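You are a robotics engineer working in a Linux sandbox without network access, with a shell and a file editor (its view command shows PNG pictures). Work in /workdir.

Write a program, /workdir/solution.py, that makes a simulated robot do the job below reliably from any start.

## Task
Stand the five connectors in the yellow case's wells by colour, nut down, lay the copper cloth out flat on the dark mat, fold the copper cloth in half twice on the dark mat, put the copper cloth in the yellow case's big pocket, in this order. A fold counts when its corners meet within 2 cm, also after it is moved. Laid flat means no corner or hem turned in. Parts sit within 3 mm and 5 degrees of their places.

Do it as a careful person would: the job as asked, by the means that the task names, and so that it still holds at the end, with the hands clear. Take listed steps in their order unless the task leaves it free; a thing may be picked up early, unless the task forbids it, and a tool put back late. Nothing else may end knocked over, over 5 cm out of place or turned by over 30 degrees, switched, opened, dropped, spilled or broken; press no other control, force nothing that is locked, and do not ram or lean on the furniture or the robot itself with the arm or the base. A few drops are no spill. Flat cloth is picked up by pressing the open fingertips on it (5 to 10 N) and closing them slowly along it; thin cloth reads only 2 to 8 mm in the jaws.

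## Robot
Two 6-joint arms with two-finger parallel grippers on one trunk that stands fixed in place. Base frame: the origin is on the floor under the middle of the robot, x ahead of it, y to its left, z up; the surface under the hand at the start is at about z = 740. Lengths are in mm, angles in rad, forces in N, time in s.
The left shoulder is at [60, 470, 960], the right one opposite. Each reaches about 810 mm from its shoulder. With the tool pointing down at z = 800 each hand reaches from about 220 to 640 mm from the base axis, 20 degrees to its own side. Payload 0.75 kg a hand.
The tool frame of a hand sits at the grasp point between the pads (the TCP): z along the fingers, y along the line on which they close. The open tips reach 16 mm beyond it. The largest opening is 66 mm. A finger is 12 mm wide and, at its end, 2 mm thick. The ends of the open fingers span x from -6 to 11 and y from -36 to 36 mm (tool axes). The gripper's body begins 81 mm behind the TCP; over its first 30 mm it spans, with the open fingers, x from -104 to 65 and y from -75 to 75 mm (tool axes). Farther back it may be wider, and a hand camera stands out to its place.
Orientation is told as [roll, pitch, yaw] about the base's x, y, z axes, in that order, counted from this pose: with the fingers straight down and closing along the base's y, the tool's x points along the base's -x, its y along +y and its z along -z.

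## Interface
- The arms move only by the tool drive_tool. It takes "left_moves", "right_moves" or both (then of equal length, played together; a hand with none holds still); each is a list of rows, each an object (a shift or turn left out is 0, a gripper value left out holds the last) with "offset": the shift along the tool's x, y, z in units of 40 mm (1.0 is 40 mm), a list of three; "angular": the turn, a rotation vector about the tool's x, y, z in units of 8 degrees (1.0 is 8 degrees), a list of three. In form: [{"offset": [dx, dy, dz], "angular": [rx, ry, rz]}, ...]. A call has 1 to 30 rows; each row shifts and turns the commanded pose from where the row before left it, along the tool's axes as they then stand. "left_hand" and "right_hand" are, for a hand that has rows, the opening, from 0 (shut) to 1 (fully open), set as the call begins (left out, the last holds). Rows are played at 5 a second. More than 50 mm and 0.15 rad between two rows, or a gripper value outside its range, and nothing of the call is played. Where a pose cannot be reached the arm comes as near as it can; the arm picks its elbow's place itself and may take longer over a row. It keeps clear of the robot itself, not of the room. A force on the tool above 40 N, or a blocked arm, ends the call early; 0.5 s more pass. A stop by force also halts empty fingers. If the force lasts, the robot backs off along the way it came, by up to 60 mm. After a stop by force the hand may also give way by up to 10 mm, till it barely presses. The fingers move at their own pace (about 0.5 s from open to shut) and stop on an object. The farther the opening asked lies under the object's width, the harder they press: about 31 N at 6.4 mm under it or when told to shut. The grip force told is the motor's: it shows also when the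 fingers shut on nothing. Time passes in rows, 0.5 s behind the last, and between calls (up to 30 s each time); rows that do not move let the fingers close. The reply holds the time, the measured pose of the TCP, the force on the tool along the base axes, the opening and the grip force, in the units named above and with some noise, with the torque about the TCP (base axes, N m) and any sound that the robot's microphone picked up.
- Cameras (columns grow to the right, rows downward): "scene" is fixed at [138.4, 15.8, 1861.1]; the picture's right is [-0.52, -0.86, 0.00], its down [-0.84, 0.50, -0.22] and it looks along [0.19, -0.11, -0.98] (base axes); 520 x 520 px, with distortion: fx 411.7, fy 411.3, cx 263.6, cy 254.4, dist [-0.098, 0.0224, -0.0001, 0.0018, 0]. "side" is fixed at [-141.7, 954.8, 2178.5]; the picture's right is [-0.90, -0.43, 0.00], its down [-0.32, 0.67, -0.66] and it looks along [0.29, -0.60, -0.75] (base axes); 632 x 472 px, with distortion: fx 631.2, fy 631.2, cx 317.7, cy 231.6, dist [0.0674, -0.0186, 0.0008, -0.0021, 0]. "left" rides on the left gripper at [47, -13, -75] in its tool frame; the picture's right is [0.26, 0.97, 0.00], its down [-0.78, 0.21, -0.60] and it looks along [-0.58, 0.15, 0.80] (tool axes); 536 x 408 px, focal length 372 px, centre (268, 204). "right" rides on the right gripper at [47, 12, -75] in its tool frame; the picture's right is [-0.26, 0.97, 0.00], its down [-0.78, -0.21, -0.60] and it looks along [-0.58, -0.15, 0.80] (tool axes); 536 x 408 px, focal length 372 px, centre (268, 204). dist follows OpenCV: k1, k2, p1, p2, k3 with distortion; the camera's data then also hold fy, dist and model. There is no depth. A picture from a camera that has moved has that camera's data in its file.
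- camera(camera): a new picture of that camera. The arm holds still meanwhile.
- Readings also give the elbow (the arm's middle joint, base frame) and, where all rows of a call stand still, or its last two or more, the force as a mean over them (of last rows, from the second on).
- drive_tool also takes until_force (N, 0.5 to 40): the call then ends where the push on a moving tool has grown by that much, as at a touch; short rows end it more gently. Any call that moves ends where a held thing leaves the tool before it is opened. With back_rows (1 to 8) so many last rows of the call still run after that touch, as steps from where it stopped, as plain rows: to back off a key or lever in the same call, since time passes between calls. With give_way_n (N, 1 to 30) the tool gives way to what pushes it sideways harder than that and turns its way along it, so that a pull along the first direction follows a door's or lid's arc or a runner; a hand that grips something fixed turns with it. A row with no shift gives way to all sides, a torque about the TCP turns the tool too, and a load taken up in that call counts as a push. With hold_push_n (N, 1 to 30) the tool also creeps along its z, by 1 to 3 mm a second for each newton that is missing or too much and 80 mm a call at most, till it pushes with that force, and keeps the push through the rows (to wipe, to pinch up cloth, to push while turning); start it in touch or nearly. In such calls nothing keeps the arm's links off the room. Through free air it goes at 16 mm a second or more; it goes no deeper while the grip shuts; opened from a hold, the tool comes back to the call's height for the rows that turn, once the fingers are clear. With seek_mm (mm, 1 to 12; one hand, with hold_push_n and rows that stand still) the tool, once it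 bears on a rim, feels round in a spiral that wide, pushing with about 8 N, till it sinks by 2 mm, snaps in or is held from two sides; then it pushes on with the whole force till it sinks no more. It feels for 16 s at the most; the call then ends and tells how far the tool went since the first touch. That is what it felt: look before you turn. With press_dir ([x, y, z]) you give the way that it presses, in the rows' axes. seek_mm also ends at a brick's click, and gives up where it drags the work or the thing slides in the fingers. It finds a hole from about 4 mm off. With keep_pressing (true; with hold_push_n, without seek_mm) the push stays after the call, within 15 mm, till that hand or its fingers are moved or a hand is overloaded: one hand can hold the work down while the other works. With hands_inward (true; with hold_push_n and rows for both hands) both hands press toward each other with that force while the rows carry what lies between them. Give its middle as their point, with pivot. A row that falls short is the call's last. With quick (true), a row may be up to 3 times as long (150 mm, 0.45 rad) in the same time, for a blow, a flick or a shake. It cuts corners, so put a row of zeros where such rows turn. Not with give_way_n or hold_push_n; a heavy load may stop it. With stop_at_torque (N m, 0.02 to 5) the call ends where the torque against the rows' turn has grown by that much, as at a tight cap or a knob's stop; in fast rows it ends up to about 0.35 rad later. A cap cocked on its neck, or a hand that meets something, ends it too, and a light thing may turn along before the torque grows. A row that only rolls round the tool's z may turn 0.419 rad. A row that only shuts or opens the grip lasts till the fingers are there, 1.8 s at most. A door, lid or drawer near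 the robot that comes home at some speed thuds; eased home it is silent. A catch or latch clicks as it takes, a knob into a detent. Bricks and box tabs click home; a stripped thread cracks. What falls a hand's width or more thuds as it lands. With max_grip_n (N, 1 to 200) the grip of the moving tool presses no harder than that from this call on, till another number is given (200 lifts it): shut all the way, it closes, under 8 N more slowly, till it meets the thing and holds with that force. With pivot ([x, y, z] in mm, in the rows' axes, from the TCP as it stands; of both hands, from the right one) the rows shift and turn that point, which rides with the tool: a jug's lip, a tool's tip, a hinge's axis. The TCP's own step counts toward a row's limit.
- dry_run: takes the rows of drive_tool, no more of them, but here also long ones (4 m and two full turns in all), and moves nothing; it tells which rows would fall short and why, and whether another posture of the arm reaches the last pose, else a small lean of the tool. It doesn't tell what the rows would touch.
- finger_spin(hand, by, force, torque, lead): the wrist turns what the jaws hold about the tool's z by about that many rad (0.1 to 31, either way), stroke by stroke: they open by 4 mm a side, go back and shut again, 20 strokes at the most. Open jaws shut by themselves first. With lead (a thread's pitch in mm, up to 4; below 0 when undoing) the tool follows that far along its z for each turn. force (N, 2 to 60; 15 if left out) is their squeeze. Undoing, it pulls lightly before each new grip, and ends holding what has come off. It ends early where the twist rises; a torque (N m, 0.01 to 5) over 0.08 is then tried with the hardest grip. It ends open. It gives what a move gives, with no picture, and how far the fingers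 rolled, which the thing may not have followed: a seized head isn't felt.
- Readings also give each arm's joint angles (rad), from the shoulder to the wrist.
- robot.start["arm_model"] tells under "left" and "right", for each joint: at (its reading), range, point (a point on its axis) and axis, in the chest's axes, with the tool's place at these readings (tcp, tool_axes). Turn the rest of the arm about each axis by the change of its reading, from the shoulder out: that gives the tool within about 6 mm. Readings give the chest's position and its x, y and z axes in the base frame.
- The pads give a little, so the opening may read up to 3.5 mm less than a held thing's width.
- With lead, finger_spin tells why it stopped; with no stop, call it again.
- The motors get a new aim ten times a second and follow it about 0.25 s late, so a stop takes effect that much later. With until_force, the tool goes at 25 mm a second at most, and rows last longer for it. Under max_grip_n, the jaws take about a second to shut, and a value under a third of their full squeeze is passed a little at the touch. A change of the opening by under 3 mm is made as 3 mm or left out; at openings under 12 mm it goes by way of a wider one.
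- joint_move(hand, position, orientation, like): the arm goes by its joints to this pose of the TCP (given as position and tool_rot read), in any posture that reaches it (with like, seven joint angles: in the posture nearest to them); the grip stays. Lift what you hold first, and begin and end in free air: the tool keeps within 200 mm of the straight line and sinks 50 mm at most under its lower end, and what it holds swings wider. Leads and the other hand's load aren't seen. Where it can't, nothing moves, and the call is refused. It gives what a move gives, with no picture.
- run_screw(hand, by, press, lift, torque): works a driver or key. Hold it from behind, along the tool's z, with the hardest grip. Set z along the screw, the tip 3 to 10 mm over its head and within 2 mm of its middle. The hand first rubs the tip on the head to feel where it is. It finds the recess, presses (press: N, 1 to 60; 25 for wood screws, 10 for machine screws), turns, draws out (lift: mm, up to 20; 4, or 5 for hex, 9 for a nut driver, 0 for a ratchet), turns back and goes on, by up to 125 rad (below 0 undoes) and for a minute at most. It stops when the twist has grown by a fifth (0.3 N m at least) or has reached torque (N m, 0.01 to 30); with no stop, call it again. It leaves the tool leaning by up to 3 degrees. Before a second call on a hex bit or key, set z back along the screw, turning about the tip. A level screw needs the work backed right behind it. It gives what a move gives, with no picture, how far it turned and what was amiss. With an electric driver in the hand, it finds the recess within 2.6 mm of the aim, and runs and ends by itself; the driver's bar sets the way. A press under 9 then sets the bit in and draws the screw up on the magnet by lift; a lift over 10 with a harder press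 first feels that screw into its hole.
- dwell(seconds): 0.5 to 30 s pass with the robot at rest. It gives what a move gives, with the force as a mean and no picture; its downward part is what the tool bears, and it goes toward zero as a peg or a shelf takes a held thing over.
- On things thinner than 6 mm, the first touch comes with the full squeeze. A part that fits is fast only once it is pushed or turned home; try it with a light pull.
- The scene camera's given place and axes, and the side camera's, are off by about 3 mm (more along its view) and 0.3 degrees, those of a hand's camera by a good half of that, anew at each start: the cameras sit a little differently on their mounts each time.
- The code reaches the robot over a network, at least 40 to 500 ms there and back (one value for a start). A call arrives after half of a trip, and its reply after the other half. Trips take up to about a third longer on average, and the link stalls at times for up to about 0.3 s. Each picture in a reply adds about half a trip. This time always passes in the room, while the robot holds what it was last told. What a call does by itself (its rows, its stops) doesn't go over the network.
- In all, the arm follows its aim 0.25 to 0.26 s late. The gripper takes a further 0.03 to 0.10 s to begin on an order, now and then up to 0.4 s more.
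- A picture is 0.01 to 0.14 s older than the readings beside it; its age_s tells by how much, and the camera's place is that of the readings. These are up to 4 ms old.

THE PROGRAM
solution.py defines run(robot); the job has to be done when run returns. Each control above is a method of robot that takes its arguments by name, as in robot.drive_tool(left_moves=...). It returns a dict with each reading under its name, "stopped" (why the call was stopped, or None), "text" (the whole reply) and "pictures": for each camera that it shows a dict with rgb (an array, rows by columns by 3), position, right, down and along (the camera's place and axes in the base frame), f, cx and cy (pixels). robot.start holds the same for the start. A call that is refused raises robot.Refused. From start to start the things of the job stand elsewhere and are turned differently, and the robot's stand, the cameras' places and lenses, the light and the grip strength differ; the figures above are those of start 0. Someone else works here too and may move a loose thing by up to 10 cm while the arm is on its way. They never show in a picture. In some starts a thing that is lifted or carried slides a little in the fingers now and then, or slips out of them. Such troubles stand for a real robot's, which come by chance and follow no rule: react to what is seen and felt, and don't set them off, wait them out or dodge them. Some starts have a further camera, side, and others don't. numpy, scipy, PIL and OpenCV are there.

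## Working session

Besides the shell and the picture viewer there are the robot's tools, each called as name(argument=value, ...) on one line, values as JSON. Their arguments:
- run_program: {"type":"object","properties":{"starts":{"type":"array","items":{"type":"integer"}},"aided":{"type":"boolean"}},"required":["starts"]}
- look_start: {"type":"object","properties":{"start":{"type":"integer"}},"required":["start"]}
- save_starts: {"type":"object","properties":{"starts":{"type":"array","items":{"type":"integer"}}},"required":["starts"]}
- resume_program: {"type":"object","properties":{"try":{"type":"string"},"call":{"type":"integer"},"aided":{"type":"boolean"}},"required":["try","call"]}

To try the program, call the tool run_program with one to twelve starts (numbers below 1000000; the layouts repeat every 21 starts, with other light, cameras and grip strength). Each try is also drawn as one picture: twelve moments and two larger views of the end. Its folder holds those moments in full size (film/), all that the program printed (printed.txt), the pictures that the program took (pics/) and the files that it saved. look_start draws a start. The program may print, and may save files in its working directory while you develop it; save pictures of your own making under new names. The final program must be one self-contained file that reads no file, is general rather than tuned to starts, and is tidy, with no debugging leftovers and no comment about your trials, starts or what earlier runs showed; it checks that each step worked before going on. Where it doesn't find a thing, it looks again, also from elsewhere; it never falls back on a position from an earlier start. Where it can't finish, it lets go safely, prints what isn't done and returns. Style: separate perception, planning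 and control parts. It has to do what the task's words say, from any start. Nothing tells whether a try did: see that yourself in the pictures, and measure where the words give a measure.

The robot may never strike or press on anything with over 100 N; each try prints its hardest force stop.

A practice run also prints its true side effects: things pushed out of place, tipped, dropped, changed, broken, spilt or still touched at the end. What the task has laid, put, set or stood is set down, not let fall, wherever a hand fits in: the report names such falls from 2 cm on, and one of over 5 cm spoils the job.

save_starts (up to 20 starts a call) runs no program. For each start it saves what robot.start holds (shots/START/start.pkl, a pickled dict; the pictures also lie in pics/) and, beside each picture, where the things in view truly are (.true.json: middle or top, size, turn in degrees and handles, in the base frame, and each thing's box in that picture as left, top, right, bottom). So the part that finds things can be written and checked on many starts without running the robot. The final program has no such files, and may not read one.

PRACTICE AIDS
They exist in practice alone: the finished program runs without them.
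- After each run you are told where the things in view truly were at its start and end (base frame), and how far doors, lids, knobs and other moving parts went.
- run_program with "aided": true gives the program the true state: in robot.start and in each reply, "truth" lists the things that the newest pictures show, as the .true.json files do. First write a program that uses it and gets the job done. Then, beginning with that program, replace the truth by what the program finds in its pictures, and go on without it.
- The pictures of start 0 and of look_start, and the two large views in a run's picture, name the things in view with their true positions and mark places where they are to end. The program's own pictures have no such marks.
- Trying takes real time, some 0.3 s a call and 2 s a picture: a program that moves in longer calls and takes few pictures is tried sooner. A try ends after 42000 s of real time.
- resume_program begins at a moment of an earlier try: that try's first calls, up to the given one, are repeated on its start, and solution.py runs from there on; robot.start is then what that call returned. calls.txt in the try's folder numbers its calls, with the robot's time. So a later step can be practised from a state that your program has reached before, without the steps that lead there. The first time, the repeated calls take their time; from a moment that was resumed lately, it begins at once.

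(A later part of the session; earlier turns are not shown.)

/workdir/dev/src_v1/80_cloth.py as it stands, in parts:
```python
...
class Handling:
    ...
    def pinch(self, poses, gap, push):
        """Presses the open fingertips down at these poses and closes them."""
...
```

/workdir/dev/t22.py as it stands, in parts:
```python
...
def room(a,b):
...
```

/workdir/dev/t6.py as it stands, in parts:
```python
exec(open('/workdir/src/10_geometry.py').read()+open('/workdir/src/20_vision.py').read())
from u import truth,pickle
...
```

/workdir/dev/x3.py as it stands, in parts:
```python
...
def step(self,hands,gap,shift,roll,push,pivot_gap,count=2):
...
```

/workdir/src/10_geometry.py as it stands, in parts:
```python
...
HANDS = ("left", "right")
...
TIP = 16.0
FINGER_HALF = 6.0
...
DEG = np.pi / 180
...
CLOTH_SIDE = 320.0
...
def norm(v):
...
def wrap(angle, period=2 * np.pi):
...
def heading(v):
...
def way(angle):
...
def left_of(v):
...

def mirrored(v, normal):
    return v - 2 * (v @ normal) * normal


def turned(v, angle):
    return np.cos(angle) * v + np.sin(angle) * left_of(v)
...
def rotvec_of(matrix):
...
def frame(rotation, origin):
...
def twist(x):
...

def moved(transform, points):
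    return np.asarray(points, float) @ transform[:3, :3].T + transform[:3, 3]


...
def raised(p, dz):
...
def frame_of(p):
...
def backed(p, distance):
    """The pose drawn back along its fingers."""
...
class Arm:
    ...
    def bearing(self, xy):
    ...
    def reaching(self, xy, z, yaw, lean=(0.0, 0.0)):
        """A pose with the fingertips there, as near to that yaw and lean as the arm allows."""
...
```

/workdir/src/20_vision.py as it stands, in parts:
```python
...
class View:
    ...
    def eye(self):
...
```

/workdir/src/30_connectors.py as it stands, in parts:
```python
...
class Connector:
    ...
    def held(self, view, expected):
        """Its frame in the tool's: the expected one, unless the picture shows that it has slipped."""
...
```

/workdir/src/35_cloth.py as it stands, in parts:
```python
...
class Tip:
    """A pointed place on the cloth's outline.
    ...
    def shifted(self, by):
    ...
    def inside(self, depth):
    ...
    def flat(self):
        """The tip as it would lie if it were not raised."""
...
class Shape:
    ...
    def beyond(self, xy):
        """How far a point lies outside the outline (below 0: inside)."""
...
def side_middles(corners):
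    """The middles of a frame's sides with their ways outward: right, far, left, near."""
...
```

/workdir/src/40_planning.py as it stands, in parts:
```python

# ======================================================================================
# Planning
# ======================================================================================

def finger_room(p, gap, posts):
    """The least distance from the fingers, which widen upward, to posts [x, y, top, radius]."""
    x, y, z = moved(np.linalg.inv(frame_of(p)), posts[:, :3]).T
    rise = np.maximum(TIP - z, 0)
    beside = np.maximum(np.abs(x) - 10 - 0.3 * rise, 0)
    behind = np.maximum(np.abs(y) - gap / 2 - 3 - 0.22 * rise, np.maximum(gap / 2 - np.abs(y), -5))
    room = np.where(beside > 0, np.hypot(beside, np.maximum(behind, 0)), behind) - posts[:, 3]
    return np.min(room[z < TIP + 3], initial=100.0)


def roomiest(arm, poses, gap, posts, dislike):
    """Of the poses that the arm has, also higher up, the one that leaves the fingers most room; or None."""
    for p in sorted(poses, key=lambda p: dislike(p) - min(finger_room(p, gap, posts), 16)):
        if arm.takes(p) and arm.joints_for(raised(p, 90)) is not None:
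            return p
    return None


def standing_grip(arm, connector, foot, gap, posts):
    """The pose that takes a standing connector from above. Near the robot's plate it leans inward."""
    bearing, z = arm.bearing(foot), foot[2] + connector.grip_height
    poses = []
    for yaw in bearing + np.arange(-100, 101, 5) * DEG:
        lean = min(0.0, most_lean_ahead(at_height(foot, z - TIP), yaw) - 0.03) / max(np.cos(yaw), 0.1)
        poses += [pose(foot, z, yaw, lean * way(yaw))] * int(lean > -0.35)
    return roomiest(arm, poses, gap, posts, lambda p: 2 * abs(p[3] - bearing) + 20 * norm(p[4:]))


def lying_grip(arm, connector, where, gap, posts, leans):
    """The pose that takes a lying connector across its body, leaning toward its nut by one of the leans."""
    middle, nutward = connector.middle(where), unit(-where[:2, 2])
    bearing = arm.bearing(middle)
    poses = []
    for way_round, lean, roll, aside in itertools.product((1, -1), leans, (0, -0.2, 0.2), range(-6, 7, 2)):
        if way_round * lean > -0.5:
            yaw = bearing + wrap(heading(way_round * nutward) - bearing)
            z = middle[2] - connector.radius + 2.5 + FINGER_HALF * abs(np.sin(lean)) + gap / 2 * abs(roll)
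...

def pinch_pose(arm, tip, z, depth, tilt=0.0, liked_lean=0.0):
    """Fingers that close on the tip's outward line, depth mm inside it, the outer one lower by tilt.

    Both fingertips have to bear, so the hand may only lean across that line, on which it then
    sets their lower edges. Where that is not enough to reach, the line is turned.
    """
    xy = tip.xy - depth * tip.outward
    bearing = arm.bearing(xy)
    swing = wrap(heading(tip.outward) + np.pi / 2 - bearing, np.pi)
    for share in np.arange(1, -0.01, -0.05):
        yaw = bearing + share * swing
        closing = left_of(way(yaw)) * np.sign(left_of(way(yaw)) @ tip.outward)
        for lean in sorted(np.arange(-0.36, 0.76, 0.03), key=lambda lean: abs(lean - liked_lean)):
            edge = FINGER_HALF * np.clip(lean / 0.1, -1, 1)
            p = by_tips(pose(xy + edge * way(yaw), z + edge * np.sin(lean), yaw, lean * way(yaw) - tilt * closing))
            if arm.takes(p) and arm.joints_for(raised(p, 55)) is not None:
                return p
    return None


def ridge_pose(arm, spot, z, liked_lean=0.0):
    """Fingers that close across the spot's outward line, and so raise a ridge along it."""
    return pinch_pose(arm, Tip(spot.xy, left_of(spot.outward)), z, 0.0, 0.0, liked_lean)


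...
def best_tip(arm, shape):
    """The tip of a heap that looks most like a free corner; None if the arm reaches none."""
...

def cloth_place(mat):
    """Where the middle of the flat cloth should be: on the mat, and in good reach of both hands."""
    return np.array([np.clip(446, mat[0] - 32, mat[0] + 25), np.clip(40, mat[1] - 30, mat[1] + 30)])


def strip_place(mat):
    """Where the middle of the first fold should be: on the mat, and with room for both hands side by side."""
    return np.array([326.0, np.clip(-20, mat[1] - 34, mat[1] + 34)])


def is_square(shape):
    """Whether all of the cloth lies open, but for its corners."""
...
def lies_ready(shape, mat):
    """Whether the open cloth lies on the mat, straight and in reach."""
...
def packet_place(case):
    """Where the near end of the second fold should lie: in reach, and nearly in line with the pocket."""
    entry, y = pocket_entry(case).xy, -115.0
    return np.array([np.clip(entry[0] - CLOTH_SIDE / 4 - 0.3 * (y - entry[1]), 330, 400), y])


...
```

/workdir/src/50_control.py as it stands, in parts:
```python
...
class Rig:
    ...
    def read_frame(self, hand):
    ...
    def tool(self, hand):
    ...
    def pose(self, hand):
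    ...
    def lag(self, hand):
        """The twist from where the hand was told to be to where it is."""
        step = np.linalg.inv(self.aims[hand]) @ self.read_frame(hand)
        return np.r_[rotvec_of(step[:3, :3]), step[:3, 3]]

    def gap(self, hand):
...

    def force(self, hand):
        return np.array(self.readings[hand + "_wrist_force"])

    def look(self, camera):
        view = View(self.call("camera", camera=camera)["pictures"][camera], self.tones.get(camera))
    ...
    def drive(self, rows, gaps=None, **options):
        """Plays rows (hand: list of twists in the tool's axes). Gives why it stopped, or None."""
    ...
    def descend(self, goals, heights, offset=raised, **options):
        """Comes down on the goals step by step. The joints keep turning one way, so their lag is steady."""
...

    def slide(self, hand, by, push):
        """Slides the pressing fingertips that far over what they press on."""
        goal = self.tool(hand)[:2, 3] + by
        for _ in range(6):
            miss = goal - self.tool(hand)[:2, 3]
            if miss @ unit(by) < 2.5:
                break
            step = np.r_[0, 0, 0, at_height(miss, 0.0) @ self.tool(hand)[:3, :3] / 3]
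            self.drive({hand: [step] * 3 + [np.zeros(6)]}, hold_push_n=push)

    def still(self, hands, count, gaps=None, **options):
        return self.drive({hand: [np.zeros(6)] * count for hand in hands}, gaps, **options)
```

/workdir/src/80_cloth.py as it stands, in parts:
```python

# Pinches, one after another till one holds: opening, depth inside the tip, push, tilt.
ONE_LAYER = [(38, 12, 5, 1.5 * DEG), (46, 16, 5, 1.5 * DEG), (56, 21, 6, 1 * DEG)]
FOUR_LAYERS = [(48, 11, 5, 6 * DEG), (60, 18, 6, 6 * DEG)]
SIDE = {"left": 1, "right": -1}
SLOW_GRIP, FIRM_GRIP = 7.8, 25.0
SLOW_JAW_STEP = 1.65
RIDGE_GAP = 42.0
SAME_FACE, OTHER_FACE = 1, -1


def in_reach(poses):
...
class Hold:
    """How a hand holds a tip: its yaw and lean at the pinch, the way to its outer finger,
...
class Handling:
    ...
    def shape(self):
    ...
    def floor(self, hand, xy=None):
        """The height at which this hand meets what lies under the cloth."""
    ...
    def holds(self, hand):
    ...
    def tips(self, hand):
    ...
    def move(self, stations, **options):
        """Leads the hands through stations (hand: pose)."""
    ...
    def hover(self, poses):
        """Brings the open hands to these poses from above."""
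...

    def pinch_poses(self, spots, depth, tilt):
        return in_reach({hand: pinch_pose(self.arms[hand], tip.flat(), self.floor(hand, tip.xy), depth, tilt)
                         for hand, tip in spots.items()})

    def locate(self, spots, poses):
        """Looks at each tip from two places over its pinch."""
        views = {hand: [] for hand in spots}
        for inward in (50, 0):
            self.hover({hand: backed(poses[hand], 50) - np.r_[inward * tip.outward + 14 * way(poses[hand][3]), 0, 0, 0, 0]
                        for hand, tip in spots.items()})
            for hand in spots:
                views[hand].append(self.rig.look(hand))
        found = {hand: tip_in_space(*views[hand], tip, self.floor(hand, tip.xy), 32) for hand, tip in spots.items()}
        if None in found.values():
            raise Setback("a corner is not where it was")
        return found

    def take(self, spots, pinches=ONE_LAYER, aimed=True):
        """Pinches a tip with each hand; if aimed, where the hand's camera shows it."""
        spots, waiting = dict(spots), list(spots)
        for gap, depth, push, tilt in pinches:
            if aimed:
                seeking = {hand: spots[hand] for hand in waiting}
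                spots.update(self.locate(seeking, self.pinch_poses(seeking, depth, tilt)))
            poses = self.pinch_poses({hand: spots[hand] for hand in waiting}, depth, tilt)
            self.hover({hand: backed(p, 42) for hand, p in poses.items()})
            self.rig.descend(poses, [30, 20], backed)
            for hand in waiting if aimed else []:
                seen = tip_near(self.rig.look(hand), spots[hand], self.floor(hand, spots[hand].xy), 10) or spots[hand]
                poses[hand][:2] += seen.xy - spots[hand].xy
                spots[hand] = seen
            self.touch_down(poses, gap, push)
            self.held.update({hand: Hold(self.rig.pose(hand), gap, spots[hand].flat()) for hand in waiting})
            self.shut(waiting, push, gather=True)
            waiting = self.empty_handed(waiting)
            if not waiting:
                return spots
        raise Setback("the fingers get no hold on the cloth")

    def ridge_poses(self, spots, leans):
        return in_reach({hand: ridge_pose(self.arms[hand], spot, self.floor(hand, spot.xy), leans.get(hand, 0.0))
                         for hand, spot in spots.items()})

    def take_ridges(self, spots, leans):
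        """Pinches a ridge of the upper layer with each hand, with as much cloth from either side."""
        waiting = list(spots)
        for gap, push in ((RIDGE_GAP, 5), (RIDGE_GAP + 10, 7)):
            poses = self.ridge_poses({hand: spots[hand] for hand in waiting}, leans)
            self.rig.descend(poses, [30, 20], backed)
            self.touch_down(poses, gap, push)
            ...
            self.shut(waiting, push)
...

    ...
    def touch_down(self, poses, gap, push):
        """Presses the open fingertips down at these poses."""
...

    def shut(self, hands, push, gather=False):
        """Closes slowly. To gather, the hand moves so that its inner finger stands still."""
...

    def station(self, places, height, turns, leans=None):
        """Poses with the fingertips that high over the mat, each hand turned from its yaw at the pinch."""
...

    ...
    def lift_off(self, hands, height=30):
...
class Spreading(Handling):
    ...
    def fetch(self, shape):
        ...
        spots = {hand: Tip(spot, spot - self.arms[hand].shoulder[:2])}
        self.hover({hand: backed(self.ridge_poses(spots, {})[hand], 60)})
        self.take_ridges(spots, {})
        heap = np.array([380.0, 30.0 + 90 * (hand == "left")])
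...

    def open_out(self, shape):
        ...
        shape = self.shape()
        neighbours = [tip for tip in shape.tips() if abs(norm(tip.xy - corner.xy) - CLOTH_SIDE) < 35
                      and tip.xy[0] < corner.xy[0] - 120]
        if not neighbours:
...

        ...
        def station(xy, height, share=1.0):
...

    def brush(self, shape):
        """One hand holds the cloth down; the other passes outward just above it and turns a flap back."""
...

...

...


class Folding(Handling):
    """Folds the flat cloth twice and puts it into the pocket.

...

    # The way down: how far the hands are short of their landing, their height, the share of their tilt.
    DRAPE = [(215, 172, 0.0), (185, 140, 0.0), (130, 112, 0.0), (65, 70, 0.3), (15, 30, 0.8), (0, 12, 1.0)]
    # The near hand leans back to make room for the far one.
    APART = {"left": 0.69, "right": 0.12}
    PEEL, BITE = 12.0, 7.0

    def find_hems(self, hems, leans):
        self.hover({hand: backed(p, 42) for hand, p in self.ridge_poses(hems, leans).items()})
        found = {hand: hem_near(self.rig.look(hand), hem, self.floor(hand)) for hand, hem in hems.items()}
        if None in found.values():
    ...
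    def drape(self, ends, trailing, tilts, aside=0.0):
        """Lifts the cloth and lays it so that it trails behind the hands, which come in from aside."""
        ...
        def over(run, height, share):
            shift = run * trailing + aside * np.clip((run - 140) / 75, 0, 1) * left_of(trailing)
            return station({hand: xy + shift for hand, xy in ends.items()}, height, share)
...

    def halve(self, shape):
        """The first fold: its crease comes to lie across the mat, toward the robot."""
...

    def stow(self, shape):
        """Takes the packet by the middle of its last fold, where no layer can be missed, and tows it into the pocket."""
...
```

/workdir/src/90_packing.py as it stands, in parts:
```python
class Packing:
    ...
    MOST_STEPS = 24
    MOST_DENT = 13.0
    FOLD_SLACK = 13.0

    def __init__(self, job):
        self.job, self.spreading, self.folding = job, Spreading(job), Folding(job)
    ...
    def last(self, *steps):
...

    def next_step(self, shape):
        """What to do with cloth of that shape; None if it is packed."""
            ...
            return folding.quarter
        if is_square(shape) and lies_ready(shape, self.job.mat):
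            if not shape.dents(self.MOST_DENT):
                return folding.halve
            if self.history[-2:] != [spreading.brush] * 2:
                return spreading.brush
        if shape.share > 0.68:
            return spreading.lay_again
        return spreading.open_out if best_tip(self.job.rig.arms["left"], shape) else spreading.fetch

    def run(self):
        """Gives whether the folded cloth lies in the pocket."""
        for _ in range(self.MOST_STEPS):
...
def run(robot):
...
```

```bash
cd /workdir; cat runs/055_start26/log.txt | tail -120 | cut -c1-220; ls runs | tail -30
```

```text
mat [427.66 -31.44  -0.  ] case [ 431.74 -376.5    -0.  ]
   [41] loose {'blue': ('[239,-275,740]', 'up', 0.94), 'green': ('[236,-315,740]', 'up', 1.0), 'orange': ('[257,-410,740]', 'up', 0.84), 'red': ('[239,-362,740]', 'up', 0.84), 'white': ('[238,-494,740]', 'up', 0.88)} sea
[41] SEAT t=76 white
   [51] picked [236,-495,789] [-3,-2,0] gap 30.8 held [-2.8,-0.2,49.4]
   [53] carried, low 790
   [55] aim held [-2.8,-0.7,49.6] [3,0] case [431.5,-375.8] depth -17
   [62] aim held [-2.8,-0.6,48.9] [3,0] case [431.7,-376.1] depth -25
   [65] mouth [0.6,0.1,2.9] yaw -5
   [69] pressed depth 22.3
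   truth ([322.0, -418.0, 779.0], [750.0, 808.0]) well [319,-420]
[73] SEAT t=122 blue
   [83] picked [239,-275,788] [62,-8,-16] gap 18.7 held [-14.9,0.1,45.9]
   [85] carried, low 787
   [86] aim held [-14.8,-1.2,45.2] [18,0] case [431.8,-376.0] depth -15
   [89] mouth [0.2,0.5,4.7] yaw 69
   [94] pressed depth 22.3
   truth ([320.0, -374.0, 778.0], [750.0, 806.0]) well [319,-372]
[98] SEAT t=155 orange
   [108] picked [255,-410,788] [12,0,0] gap 18.7 held [-1.2,-0.0,47.6]
   [110] carried, low 811
   [114] aim held [1.1,-1.1,46.6] [0,0] case [430.1,-377.3] depth -19
   [117] mouth [0.3,-0.2,3.9] yaw 84
   [121] pressed depth 22.1
   truth ([320.0, -331.0, 778.0], [750.0, 806.0]) well [317,-334]
[125] SEAT t=191 red
   [135] picked [238,-362,788] [-54,-8,11] gap 18.7 held [-12.0,0.1,46.5]
   [137] carried, low 819
   [141] aim held [-12.0,0.1,46.5] [14,0] case [430.2,-376.7] depth -19
   [144] mouth [-0.2,1.0,2.8] yaw 74
  [148] stopped: stopped in row 3 (right hand): it sank and bears again, or is held from two sides; the commanded pose is now the measured one
  [148] text: ['the right tool went since the first touch: [-1.2, -1.0, -20.1]', 'stopped in row 3 (right hand): it sank and bears again, or is held from two sides; the commanded pose is now the measured one']
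   [150] pressed depth 23.1
   truth ([319.0, -292.0, 778.0], [750.0, 806.0]) well [317,-292]
[154] SEAT t=235 green
   [164] picked [235,-317,787] [1,-4,0] gap 15.6 held [-4.3,0.1,46.9]
   [166] carried, low 821
   [170] aim held [-4.3,0.1,46.9] [4,0] case [429.2,-376.7] depth -18
   [173] mouth [0.8,-0.4,3.5] yaw -90
  [176] stopped: stopped in row 3 (right hand): it sank and bears again, or is held from two sides; the commanded pose is now the measured one
  [176] text: ['the right tool went since the first touch: [1.6, 0.7, -20.2]', 'stopped in row 3 (right hand): it sank and bears again, or is held from two sides; the commanded pose is now the measured one']
   [178] pressed depth 22.8
   truth ([323.0, -462.0, 790.0], [750.0, 830.0]) well [317,-465]
[185] SHAPE 0.171/0.19 true [[519,359,741],[435,323,741],[351,230,741],[489,298,741]]
[185] OPEN_OUT t=279 
   located l[0,0] rise 0
   [198] touch 38 l miss[1,-1,1] at[363,229] yaw -87 lean 2
   [200] gaps [1.6] at ['[381,228]'] 
   took {l:Tip([351,229],-176,f3)}
[200] DRAW_OUT t=302 [437,293] -1
[204] SHAPE 0.327/0.33 true [[380,-35,753],[362,92,750],[336,379,787],[379,143,746]]
   located r[-3,3] rise 8
   [216] touch 38 r miss[2,1,-2] at[381,-23] yaw -2 lean 2
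   [218] gaps [1.6] at ['[383,-6]'] 
   took {r:Tip([378,-35],-92,f5)}
[218] LAY_TRIANGLE t=334 {l:-1 r:1}
[227] SHAPE 0.480/0.46 true [[546,-167,786],[369,27,747],[597,217,749],[350,55,743]]
   located l[1,0] rise 0
   [239] touch 38 l miss[-1,0,1] at[359,53] yaw -94 lean 2
   [241] gaps [2.0] at ['[375,50]'] 
   took {l:Tip([348,53],175,f5)}
[241] LAY_BY_EDGE t=374 {l:Tip([348,53],175,f5) r:Tip([545,-187],-90,f0)} 1
[252] SHAPE 1.035/0.98 true [[290,-163,753],[607,-159,743],[612,162,749],[297,151,743]]
      frame [[283,-163],[611,-165],[620,162],[288,157]] [328,327,332,321] ['Tip([297,151],142,f11)', 'Tip([602,-158],-35,f11)']
[252] HALVE t=405 
   [255] hems l[0,0] r[0,1] [[290,-163,753],[607,-159,743],[612,162,749],[297,151,743]]
   [263] touch 42 l miss[-1,-2,1] at[453,147] yaw -91 lean 0 r miss[2,2,-1] at[449,-150] yaw 89 lean 0
   [267] gaps [9.0, 9.0] at ['[455,148]', '[446,-149]'] [[310,-169,743],[597,-159,743],[604,163,751],[321,154,743]]
   [270] low ['[343,132,22]', '[341,-170,23]'] [[490,-184,743],[485,-176,745],[486,145,752],[485,141,751]]
[277] SHAPE 0.521/0.5 true [[478,-183,743],[472,-175,746],[469,145,752],[468,142,751]]
      frame [[316,-185],[479,-185],[478,146],[310,140]] [164,331,168,326] ['Tip([328,-179],-154,f13)', 'Tip([318,133],138,f10)', 'Tip([471,141],38,f9)']
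      MEET 10 
[277] QUARTER t=448 
   [279] hems r[0,0] [[478,-183,743],[472,-175,746],[469,145,752],[468,142,751]]
   [286] touch 42 r miss[3,1,1] at[467,-18] yaw 1 lean 7
   slid [-14,-1,0] in 4
   [293] hems r[-2,0] [[478,-183,743],[472,-172,746],[469,144,753],[468,141,751]]
  [294] text: ["left hand out of reach, approached as far as the arm can: row 19 (row 19: the arm would meet the robot's body; short by 17.0 mm and 0.0 rad)"]
   [296] hems l[-2,0] r[0,0] [[478,-183,743],[472,-172,746],[469,144,753],[468,141,751]]
  [297] text: ["left hand out of reach, approached as far as the arm can: row 1 (row 1: the arm would meet the robot's body; short by 4.0 mm and 0.0 rad)"]
   [297] SETBACK the way is blocked
[300] SHAPE 0.517/0.5 true [[478,-183,743],[472,-172,746],[469,144,753],[468,141,751]]
      frame [[316,-184],[478,-186],[475,145],[310,141]] [162,331,166,325] ['Tip([328,-179],-156,f13)', 'Tip([318,134],141,f11)']
      MEET 13 
[300] QUARTER t=481 
   [302] hems r[0,0] [[478,-183,743],[472,-172,746],[469,144,753],[468,141,751]]
   [309] touch 42 r miss[2,3,1] at[464,-17] yaw 0 lean 7
   slid [-13,-1,0] in 4
   [316] hems r[0,0] [[478,-183,743],[472,-169,746],[471,139,751],[469,142,751]]
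  [317] text: ["left hand out of reach, approached as far as the arm can: row 18 (row 18: the arm would meet the robot's body; short by 18.0 mm and 0.0 rad)"]
   [319] hems l[-2,0] r[0,0] [[478,-183,743],[472,-169,746],[471,139,751],[469,142,751]]
  [320] text: ["left hand out of reach, approached as far as the arm can: row 1 (row 1: the arm would meet the robot's body; short by 5.0 mm and 0.0 rad)"]
   [320] SETBACK the way is blocked
[323] SHAPE 0.515/0.49 true [[478,-183,743],[472,-169,746],[471,139,751],[469,142,751]]
      frame [[316,-184],[478,-185],[475,144],[309,142]] [162,329,166,326] ['Tip([328,-178],-154,f13)', 'Tip([318,133],134,f12)']
      MEET 16 
[323] QUARTER t=515 
   [325] hems r[0,0] [[478,-183,743],[472,-169,746],[471,139,751],[469,142,751]]
   [331] touch 42 r miss[0,3,0] at[462,-18] yaw 0 lean 7
   slid [-12,-1,0] in 4
   [338] hems r[0,0] [[478,-183,743],[472,-165,745],[471,135,751],[468,141,751]]
  [339] text: ["left hand out of reach, approached as far as the arm can: row 19 (row 19: the arm would meet the robot's body; short by 17.0 mm and 0.0 rad)"]
   [341] hems l[-1,0] r[0,0] [[478,-183,743],[472,-165,745],[471,135,751],[468,141,751]]
   [347] touch 42 l miss[2,-2,3] at[326,-23] yaw 0 lean 40 r miss[1,1,-1] at[476,-20] yaw 0 lean 9
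   [351] gaps [2.0, 2.0] at ['[329,-28]', '[479,-21]'] [[483,-169,743],[475,-155,745],[465,124,752],[471,124,751]]
   [354] low ['[338,-97,27]', '[481,-102,15]'] [[479,43,743],[462,36,743],[472,49,755],[477,42,753]]
[361] SHAPE 0.259/0.26 true [[480,31,743],[463,25,743],[471,34,754],[476,29,753]]
      frame [[322,-137],[484,-130],[480,38],[315,25]] [162,168,165,162] ['Tip([329,-126],-118,f13)', 'Tip([475,31],54,f8)']
      MEET 18 
[361] STOW t=577 
   [369] touch 48 r miss[2,2,1] at[405,-120] yaw 2 lean 6
   [372] gaps [10.5] at ['[406,-103]'] [[480,30,743],[464,24,743],[474,24,756],[476,28,753]]
   took {r:Tip([403,-134],-87,f0)}
   [375] low ['[461,-426,28]'] [[535,-282,747],[525,-290,745],[539,-297,757],[530,-284,757]]
[382] SHAPE 0.229/0.26 true [[536,-298,747],[526,-306,745],[539,-314,757],[531,-301,757]]
      frame [[385,-468],[527,-466],[539,-305],[375,-317]] [143,162,164,151] ['Tip([529,-312],34,f12)', 'Tip([524,-457],-71,f9)']
      MEET 19 beyond -18
050_start21
050_start22
050_start23
051_start12
051_start13
051_start14
051_start15
051_start16
051_start17
051_start18
051_start19
051_start20
051_start21
051_start22
051_start23
052_start22
053_start12
054_start12
055_start24
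055_start25
055_start26
055_start27
055_start28
055_start29
055_start30
055_start31
055_start32
055_start33
055_start34
055_start35
```

```bash
cd /workdir; python3 - <<'EOF'
import re
p='src/80_cloth.py'; s=open(p).read()

s=s.replace('''# Pinches, one after another till one holds: opening, depth inside the tip, push, tilt.
ONE_LAYER = [(38, 12, 5, 1.5 * DEG), (46, 16, 5, 1.5 * DEG), (56, 21, 6, 1 * DEG)]
FOUR_LAYERS = [(48, 11, 5, 6 * DEG), (60, 18, 6, 6 * DEG)]
SIDE = {"left": 1, "right": -1}
SLOW_GRIP, FIRM_GRIP = 7.8, 25.0
SLOW_JAW_STEP = 1.65
RIDGE_GAP = 42.0
SAME_FACE, OTHER_FACE = 1, -1
''','''# ======================================================================================
# Control: the cloth
# ======================================================================================

SIDE = {"left": 1, "right": -1}
SLOW_GRIP, FIRM_GRIP = 7.8, 25.0
SLOW_JAW_STEP = 1.65
SAME_FACE, OTHER_FACE = 1, -1


class Pinch:
    """A way to pinch up an edge: the inner finger stands on cloth of that bulk, the outer one sweeps the mat.

    depth is how far the middle between the open fingers lies inside the edge.
    """

    def __init__(self, gap, depth, push, bulk=0.0, most_tilt=0.0):
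        self.gap, self.depth, self.push, self.bulk, self.most_tilt = gap, depth, push, bulk, most_tilt

    def tilt(self, gap):
        """The tilt that keeps the outer finger down at that opening."""
        return min(np.arcsin(min(1.0, self.bulk / max(gap, 1.0))), self.most_tilt) + 1.5 * DEG

    def sweep(self, gap, outer, count):
        """Rows that keep the inner fingertip still while the fingers close. outer: the sign of the way outward."""
        def about_inner(opening):
            return frame(np.eye(3), (0, -outer * opening / 2, TIP))

        frames = [np.eye(4)]
        for k in range(1, count + 1):
            opening = max(0.0, gap - 2 * SLOW_JAW_STEP * k)
            roll = twist(np.r_[outer * (self.tilt(opening) - self.tilt(gap)), 0, 0, 0, 0, 0])
            frames.append(about_inner(gap + 6) @ roll @ np.linalg.inv(about_inner(opening)))
        return [twist_of(np.linalg.inv(a) @ b) for a, b in zip(frames, frames[1:])]


# Pinches that are tried one after another till one holds.
ONE_LAYER = [Pinch(38, 12, 5), Pinch(46, 16, 5), Pinch(56, 21, 6)]
TWO_LAYERS = [Pinch(44, 8, 7, 4.0, 0.4), Pinch(52, 11, 8, 4.0, 0.4)]
FOUR_LAYERS = [Pinch(48, 11, 6, 6.5, 0.33), Pinch(60, 18, 7, 6.5, 0.33)]
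RIDGES = [(42, 7), (46, 8.5)]
''')

a=s.index('    def pinch_poses(self'); b=s.index('    def locate(self')
s=s[:a]+'''    def pinch_poses(self, spots, pinch):
        return in_reach({hand: pinch_pose(self.arms[hand], tip.flat(), self.floor(hand, tip.xy) + pinch.bulk / 2,
                                          pinch.depth, pinch.tilt(pinch.gap)) for hand, tip in spots.items()})

'''+s[b:]
s=s.replace('''        for gap, depth, push, tilt in pinches:
            if aimed:
                seeking = {hand: spots[hand] for hand in waiting}
                spots.update(self.locate(seeking, self.pinch_poses(seeking, depth, tilt)))
            poses = self.pinch_poses({hand: spots[hand] for hand in waiting}, depth, tilt)
''','''        for pinch in pinches:
            if aimed:
                seeking = {hand: spots[hand] for hand in waiting}
                spots.update(self.locate(seeking, self.pinch_poses(seeking, pinch)))
            poses = self.pinch_poses({hand: spots[hand] for hand in waiting}, pinch)
''')
s=s.replace('''            self.touch_down(poses, gap, push)
            self.held.update({hand: Hold(self.rig.pose(hand), gap, spots[hand].flat()) for hand in waiting})
            self.shut(waiting, push, gather=True)
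''','''            self.touch_down(poses, pinch.gap, pinch.push)
            self.held.update({hand: Hold(self.rig.pose(hand), pinch.gap, spots[hand].flat()) for hand in waiting})
            self.shut(waiting, pinch.push, pinch)
''')
s=s.replace("for gap, push in ((RIDGE_GAP, 5), (RIDGE_GAP + 10, 7)):","for gap, push in RIDGES:")
a=s.index('    def shut(self'); b=s.index('    def station(self, places')
s=s[:a]+'''    def shut(self, hands, push, pinch=None):
        """Closes slowly; with the hands at rest, or moving as a pinch at an edge calls for."""
        count = int(max(self.rig.gap(hand) for hand in hands) / 2 / SLOW_JAW_STEP) + 4
        rows = dict.fromkeys(hands, [np.zeros(6)] * count)
        for hand in hands if pinch else []:
            outer = np.sign(self.rig.tool(hand)[:2, 1] @ self.held[hand].outer)
            rows[hand] = pinch.sweep(self.rig.gap(hand), outer, count)
        shut = dict.fromkeys(hands, 0)
        self.rig.drive(rows, gaps=shut, hold_push_n=push, max_grip_n=SLOW_GRIP)
        self.rig.still(hands, 2, gaps=shut, hold_push_n=push, max_grip_n=FIRM_GRIP)

'''+s[b:]
s=s.replace("if abs(norm(tip.xy - corner.xy) - CLOTH_SIDE) < 35\n","if -55 < norm(tip.xy - corner.xy) - CLOTH_SIDE < 35\n")

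a=s.index('    def brush(self'); b=s.index('class Folding(')
s=s[:a]+'''    def iron(self, shape):
        """Strokes all corners flat, and whatever else is turned in."""
        corners = shape.frame()
        dents = [dent.xy + dent.flaw * dent.outward for dent in shape.dents(MOST_DENT)]
        ends = [*corners, *(xy for xy in dents if norm(corners - xy).min() > 45)]
        for hand, other in (HANDS, HANDS[::-1]):
            pin = shape.middle + (0, 55 * SIDE[other])
            self.pin_down(other, pin)
            for end in (xy for xy in ends if SIDE[hand] * (xy[1] - shape.middle[1]) > 0):
                self.stroke(hand, Tip(end, end - pin), 48 + max(0.0, shape.beyond(end)))

    def pin_down(self, hand, xy):
        """Presses the cloth to the mat there with one hand, while the other one makes room."""
        other = HANDS[1 - HANDS.index(hand)]
        pin = self.arms[hand].reaching(xy, self.floor(hand), self.arms[hand].bearing(xy))
        aside = (xy[0] - 60, xy[1] + 260 * SIDE[other])
        waiting = self.arms[other].reaching(aside, self.floor(other) + 70, self.arms[other].bearing(aside))
        lifted = {hand: self.lift_off([hand], 45 * (self.tips(hand)[2] < 850))[hand] for hand in HANDS}
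        self.move([lifted, {hand: raised(pin, 50), other: waiting}], pace=40, gaps=dict.fromkeys(HANDS, 8))
        self.rig.descend({hand: pin}, [25, 10, 0])
        self.rig.still([hand], 4, hold_push_n=8, keep_pressing=True)

    def stroke(self, hand, end, length):
        """Draws the fingertips lightly over the cloth, outward and past that end."""
        arm = self.arms[hand]
        yaw = arm.bearing(end.xy) + wrap(heading(end.outward) - arm.bearing(end.xy), np.pi / 2)
        start, finish = (arm.reaching(end.inside(depth).xy, self.floor(hand) + 1, yaw) for depth in (length, -16))
        self.move([{hand: raised(start, 45)}], pace=35)
        self.rig.descend({hand: start}, [22, 10, 1])
        self.rig.still([hand], 3, hold_push_n=3)
        self.rig.slide(hand, start, finish, 3)
        self.move([self.lift_off([hand], 45)], pace=25)


'''+s[b:]

s=s.replace('''    DRAPE = [(215, 172, 0.0), (185, 140, 0.0), (130, 112, 0.0), (65, 70, 0.3), (15, 30, 0.8), (0, 12, 1.0)]
    # The near hand leans back to make room for the far one.
    APART = {"left": 0.69, "right": 0.12}
    PEEL, BITE = 12.0, 7.0

    def find_hems(self, hems, leans):
        self.hover({hand: backed(p, 42) for hand, p in self.ridge_poses(hems, leans).items()})
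''','''    DRAPE = [(202, 164, 0.0), (182, 140, 0.0), (130, 112, 0.0), (65, 70, 0.3), (15, 30, 0.8), (0, 12, 1.0)]
    BITE = 10.0
    # The near hand leans back to make room for the far one.
    LEANING_BACK = np.array([0.6, 0.0])

    def find_hems(self, hems, poses):
        """The hems as the hands' cameras show them from over these poses."""
        self.hover({hand: backed(p, 42) for hand, p in poses.items()})
''')
s=s.replace("shift = run * trailing + aside * np.clip((run - 140) / 75, 0, 1) * left_of(trailing)","shift = run * trailing + aside * np.clip((run - 130) / 70, 0, 1) * left_of(trailing)")
a=s.index('    def halve(self'); b=s.index('    def stow(self')
s=s[:a]+'''    def take_hems(self, hems):
        """Pinches a ridge that runs in from each hem."""
        found = self.find_hems(hems, self.ridge_poses(hems))
        self.take_ridges({hand: hem.inside(self.BITE) for hand, hem in found.items()})

    def halve(self, shape):
        """The first fold: its crease comes to lie across the mat, away from the robot."""
        right, _, left, _ = side_middles(shape.frame())
        self.take_hems({"left": left, "right": right})
        half = norm(self.tips("left") - self.tips("right")) / 2 + 1
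        middle = strip_place(self.job.mat)
        self.drape({hand: middle + (0, SIDE[hand] * half) for hand in HANDS}, way(np.pi), dict.fromkeys(HANDS, (-0.3, 0)))

    def quarter(self, shape):
        """The second fold: its crease comes to lie toward the case.

        The near hand sweeps up both open hems. It holds them across the crease, so the half
        that ends up below has to be longer by a finger's width.
        """
        _, far, _, near = side_middles(shape.frame())
        hem = {"left": near.shifted(-FINGER_HALF * left_of(near.outward))}
        self.take(self.find_hems(hem, self.pinch_poses(hem, TWO_LAYERS[0])), TWO_LAYERS, aimed=False)
        self.held["left"].lean = self.LEANING_BACK
        self.move([self.station({"left": self.tips("left")[:2]}, 5, {"left": 0.0}, {"left": self.LEANING_BACK})], pace=12)
        self.take_hems({"right": far})
        span = norm(self.tips("left") - self.tips("right")) + 1
        end = packet_place(self.job.case)
        self.drape({"left": end, "right": end + (span, 0)}, way(np.pi / 2), {"left": (0, 0), "right": (0, 0.4)}, end[0] - 352)

'''+s[b:]
s=s.replace('''    def ridge_poses(self, spots, leans):
        return in_reach({hand: ridge_pose(self.arms[hand], spot, self.floor(hand, spot.xy), leans.get(hand, 0.0))
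                         for hand, spot in spots.items()})

    def take_ridges(self, spots, leans):''','''    def ridge_poses(self, spots):
        return in_reach({hand: ridge_pose(self.arms[hand], spot, self.floor(hand, spot.xy)) for hand, spot in spots.items()})

    def take_ridges(self, spots):''')
s=s.replace("self.ridge_poses({hand: spots[hand] for hand in waiting}, leans)","self.ridge_poses({hand: spots[hand] for hand in waiting})")
s=s.replace("self.ridge_poses(spots, {})","self.ridge_poses(spots)").replace("self.take_ridges(spots, {})","self.take_ridges(spots)")
open(p,'w').write(s)

p='src/10_geometry.py'; s=open(p).read()
s=s.replace('''def mirrored(v, normal):
    return v - 2 * (v @ normal) * normal


''','')
s=s.replace('''def moved(transform''','''def twist_of(transform):
    return np.r_[rotvec_of(transform[:3, :3]), transform[:3, 3]]


def moved(transform''')
open(p,'w').write(s)

p='src/50_control.py'; s=open(p).read()
s=s.replace('''        step = np.linalg.inv(self.aims[hand]) @ self.read_frame(hand)
        return np.r_[rotvec_of(step[:3, :3]), step[:3, 3]]
''','''        return twist_of(np.linalg.inv(self.aims[hand]) @ self.read_frame(hand))
''')
s=s.replace('''    def force(self, hand):
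        return np.array(self.readings[hand + "_wrist_force"])

''','')
a=s.index('    def slide(self'); b=s.index('    def still(self')
s=s[:a]+'''    def slide(self, hand, start, finish, push):
        """Moves the pressing hand as from one pose to the other."""
        poses = np.linspace(start, finish, int(norm(finish[:2] - start[:2]) / 10) + 2)
        frames = [frame_of(p) for p in poses]
        rows = [twist_of(np.linalg.inv(a) @ b) for a, b in zip(frames, frames[1:])]
        self.drive({hand: rows}, hold_push_n=push)

'''+s[b:]
open(p,'w').write(s)

p='src/40_planning.py'; s=open(p).read()
s=s.replace("def pinch_pose(arm, tip, z, depth, tilt=0.0, liked_lean=0.0):","def pinch_pose(arm, tip, z, depth, tilt=0.0):")
s=s.replace("key=lambda lean: abs(lean - liked_lean))","key=abs)")
s=s.replace("def ridge_pose(arm, spot, z, liked_lean=0.0):","def ridge_pose(arm, spot, z):").replace("z, 0.0, 0.0, liked_lean)","z, 0.0)")
s=s.replace("return np.array([326.0, np.clip(-20","return np.array([469.0, np.clip(-20")
s=s.replace("np.clip(entry[0] - CLOTH_SIDE / 4 - 0.3 * (y - entry[1]), 330, 400)","np.clip(entry[0] - 49 - 0.3 * (y - entry[1]), 352, 400)")
s=s.replace('''def cloth_place(mat):''','''MOST_DENT = 13.0


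def cloth_place(mat):''')
open(p,'w').write(s)

p='src/90_packing.py'; s=open(p).read()
s=s.replace("    MOST_DENT = 13.0\n","")
a=s.index('        if is_square(shape) and lies_ready'); b=s.index('    def run(self):')
s=s[:a]+'''        if is_square(shape) and lies_ready(shape, self.job.mat):
            if self.last(spreading.iron, folding.halve) and not shape.dents(MOST_DENT):
                return folding.halve
            if not self.twice(spreading.iron):
                return spreading.iron
        if shape.share > 0.68:
            return spreading.lay_again
        stuck = self.twice(spreading.open_out) or self.last(folding.halve, folding.quarter, folding.stow)
        return spreading.fetch if stuck or not best_tip(self.job.rig.arms["left"], shape) else spreading.open_out

'''+s[b:]
s=s.replace('''    def next_step(self''','''    def twice(self, step):
        return self.history[-2:] == [step] * 2

    def next_step(self''')
open(p,'w').write(s)
EOF
grep -n "force(" src/*.py; cd dev; python3 build.py; python3 lint.py
```

```text
unused local a set_tone
unused local b set_tone
unused local along box
unused local pixels best_camera_turn
unused local normals best_camera_turn
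unused local ring silhouette
unused local well find
unused local stations __init__
unused local box corners
unused local middles side_middles
unused local pivot holding_poses
unused local chest __init__
unused local height descend
unused local bearing put_in
unused local inward locate
unused local shift let_go
unused local turns let_go
unused local height let_go
unused local half lay_triangle
unused local outwards lay_triangle
unused local middle lay_by_edge
unused local shift over
unused local half halve
unused local middle halve
attrs? set()
long lines 20 of 2246
```

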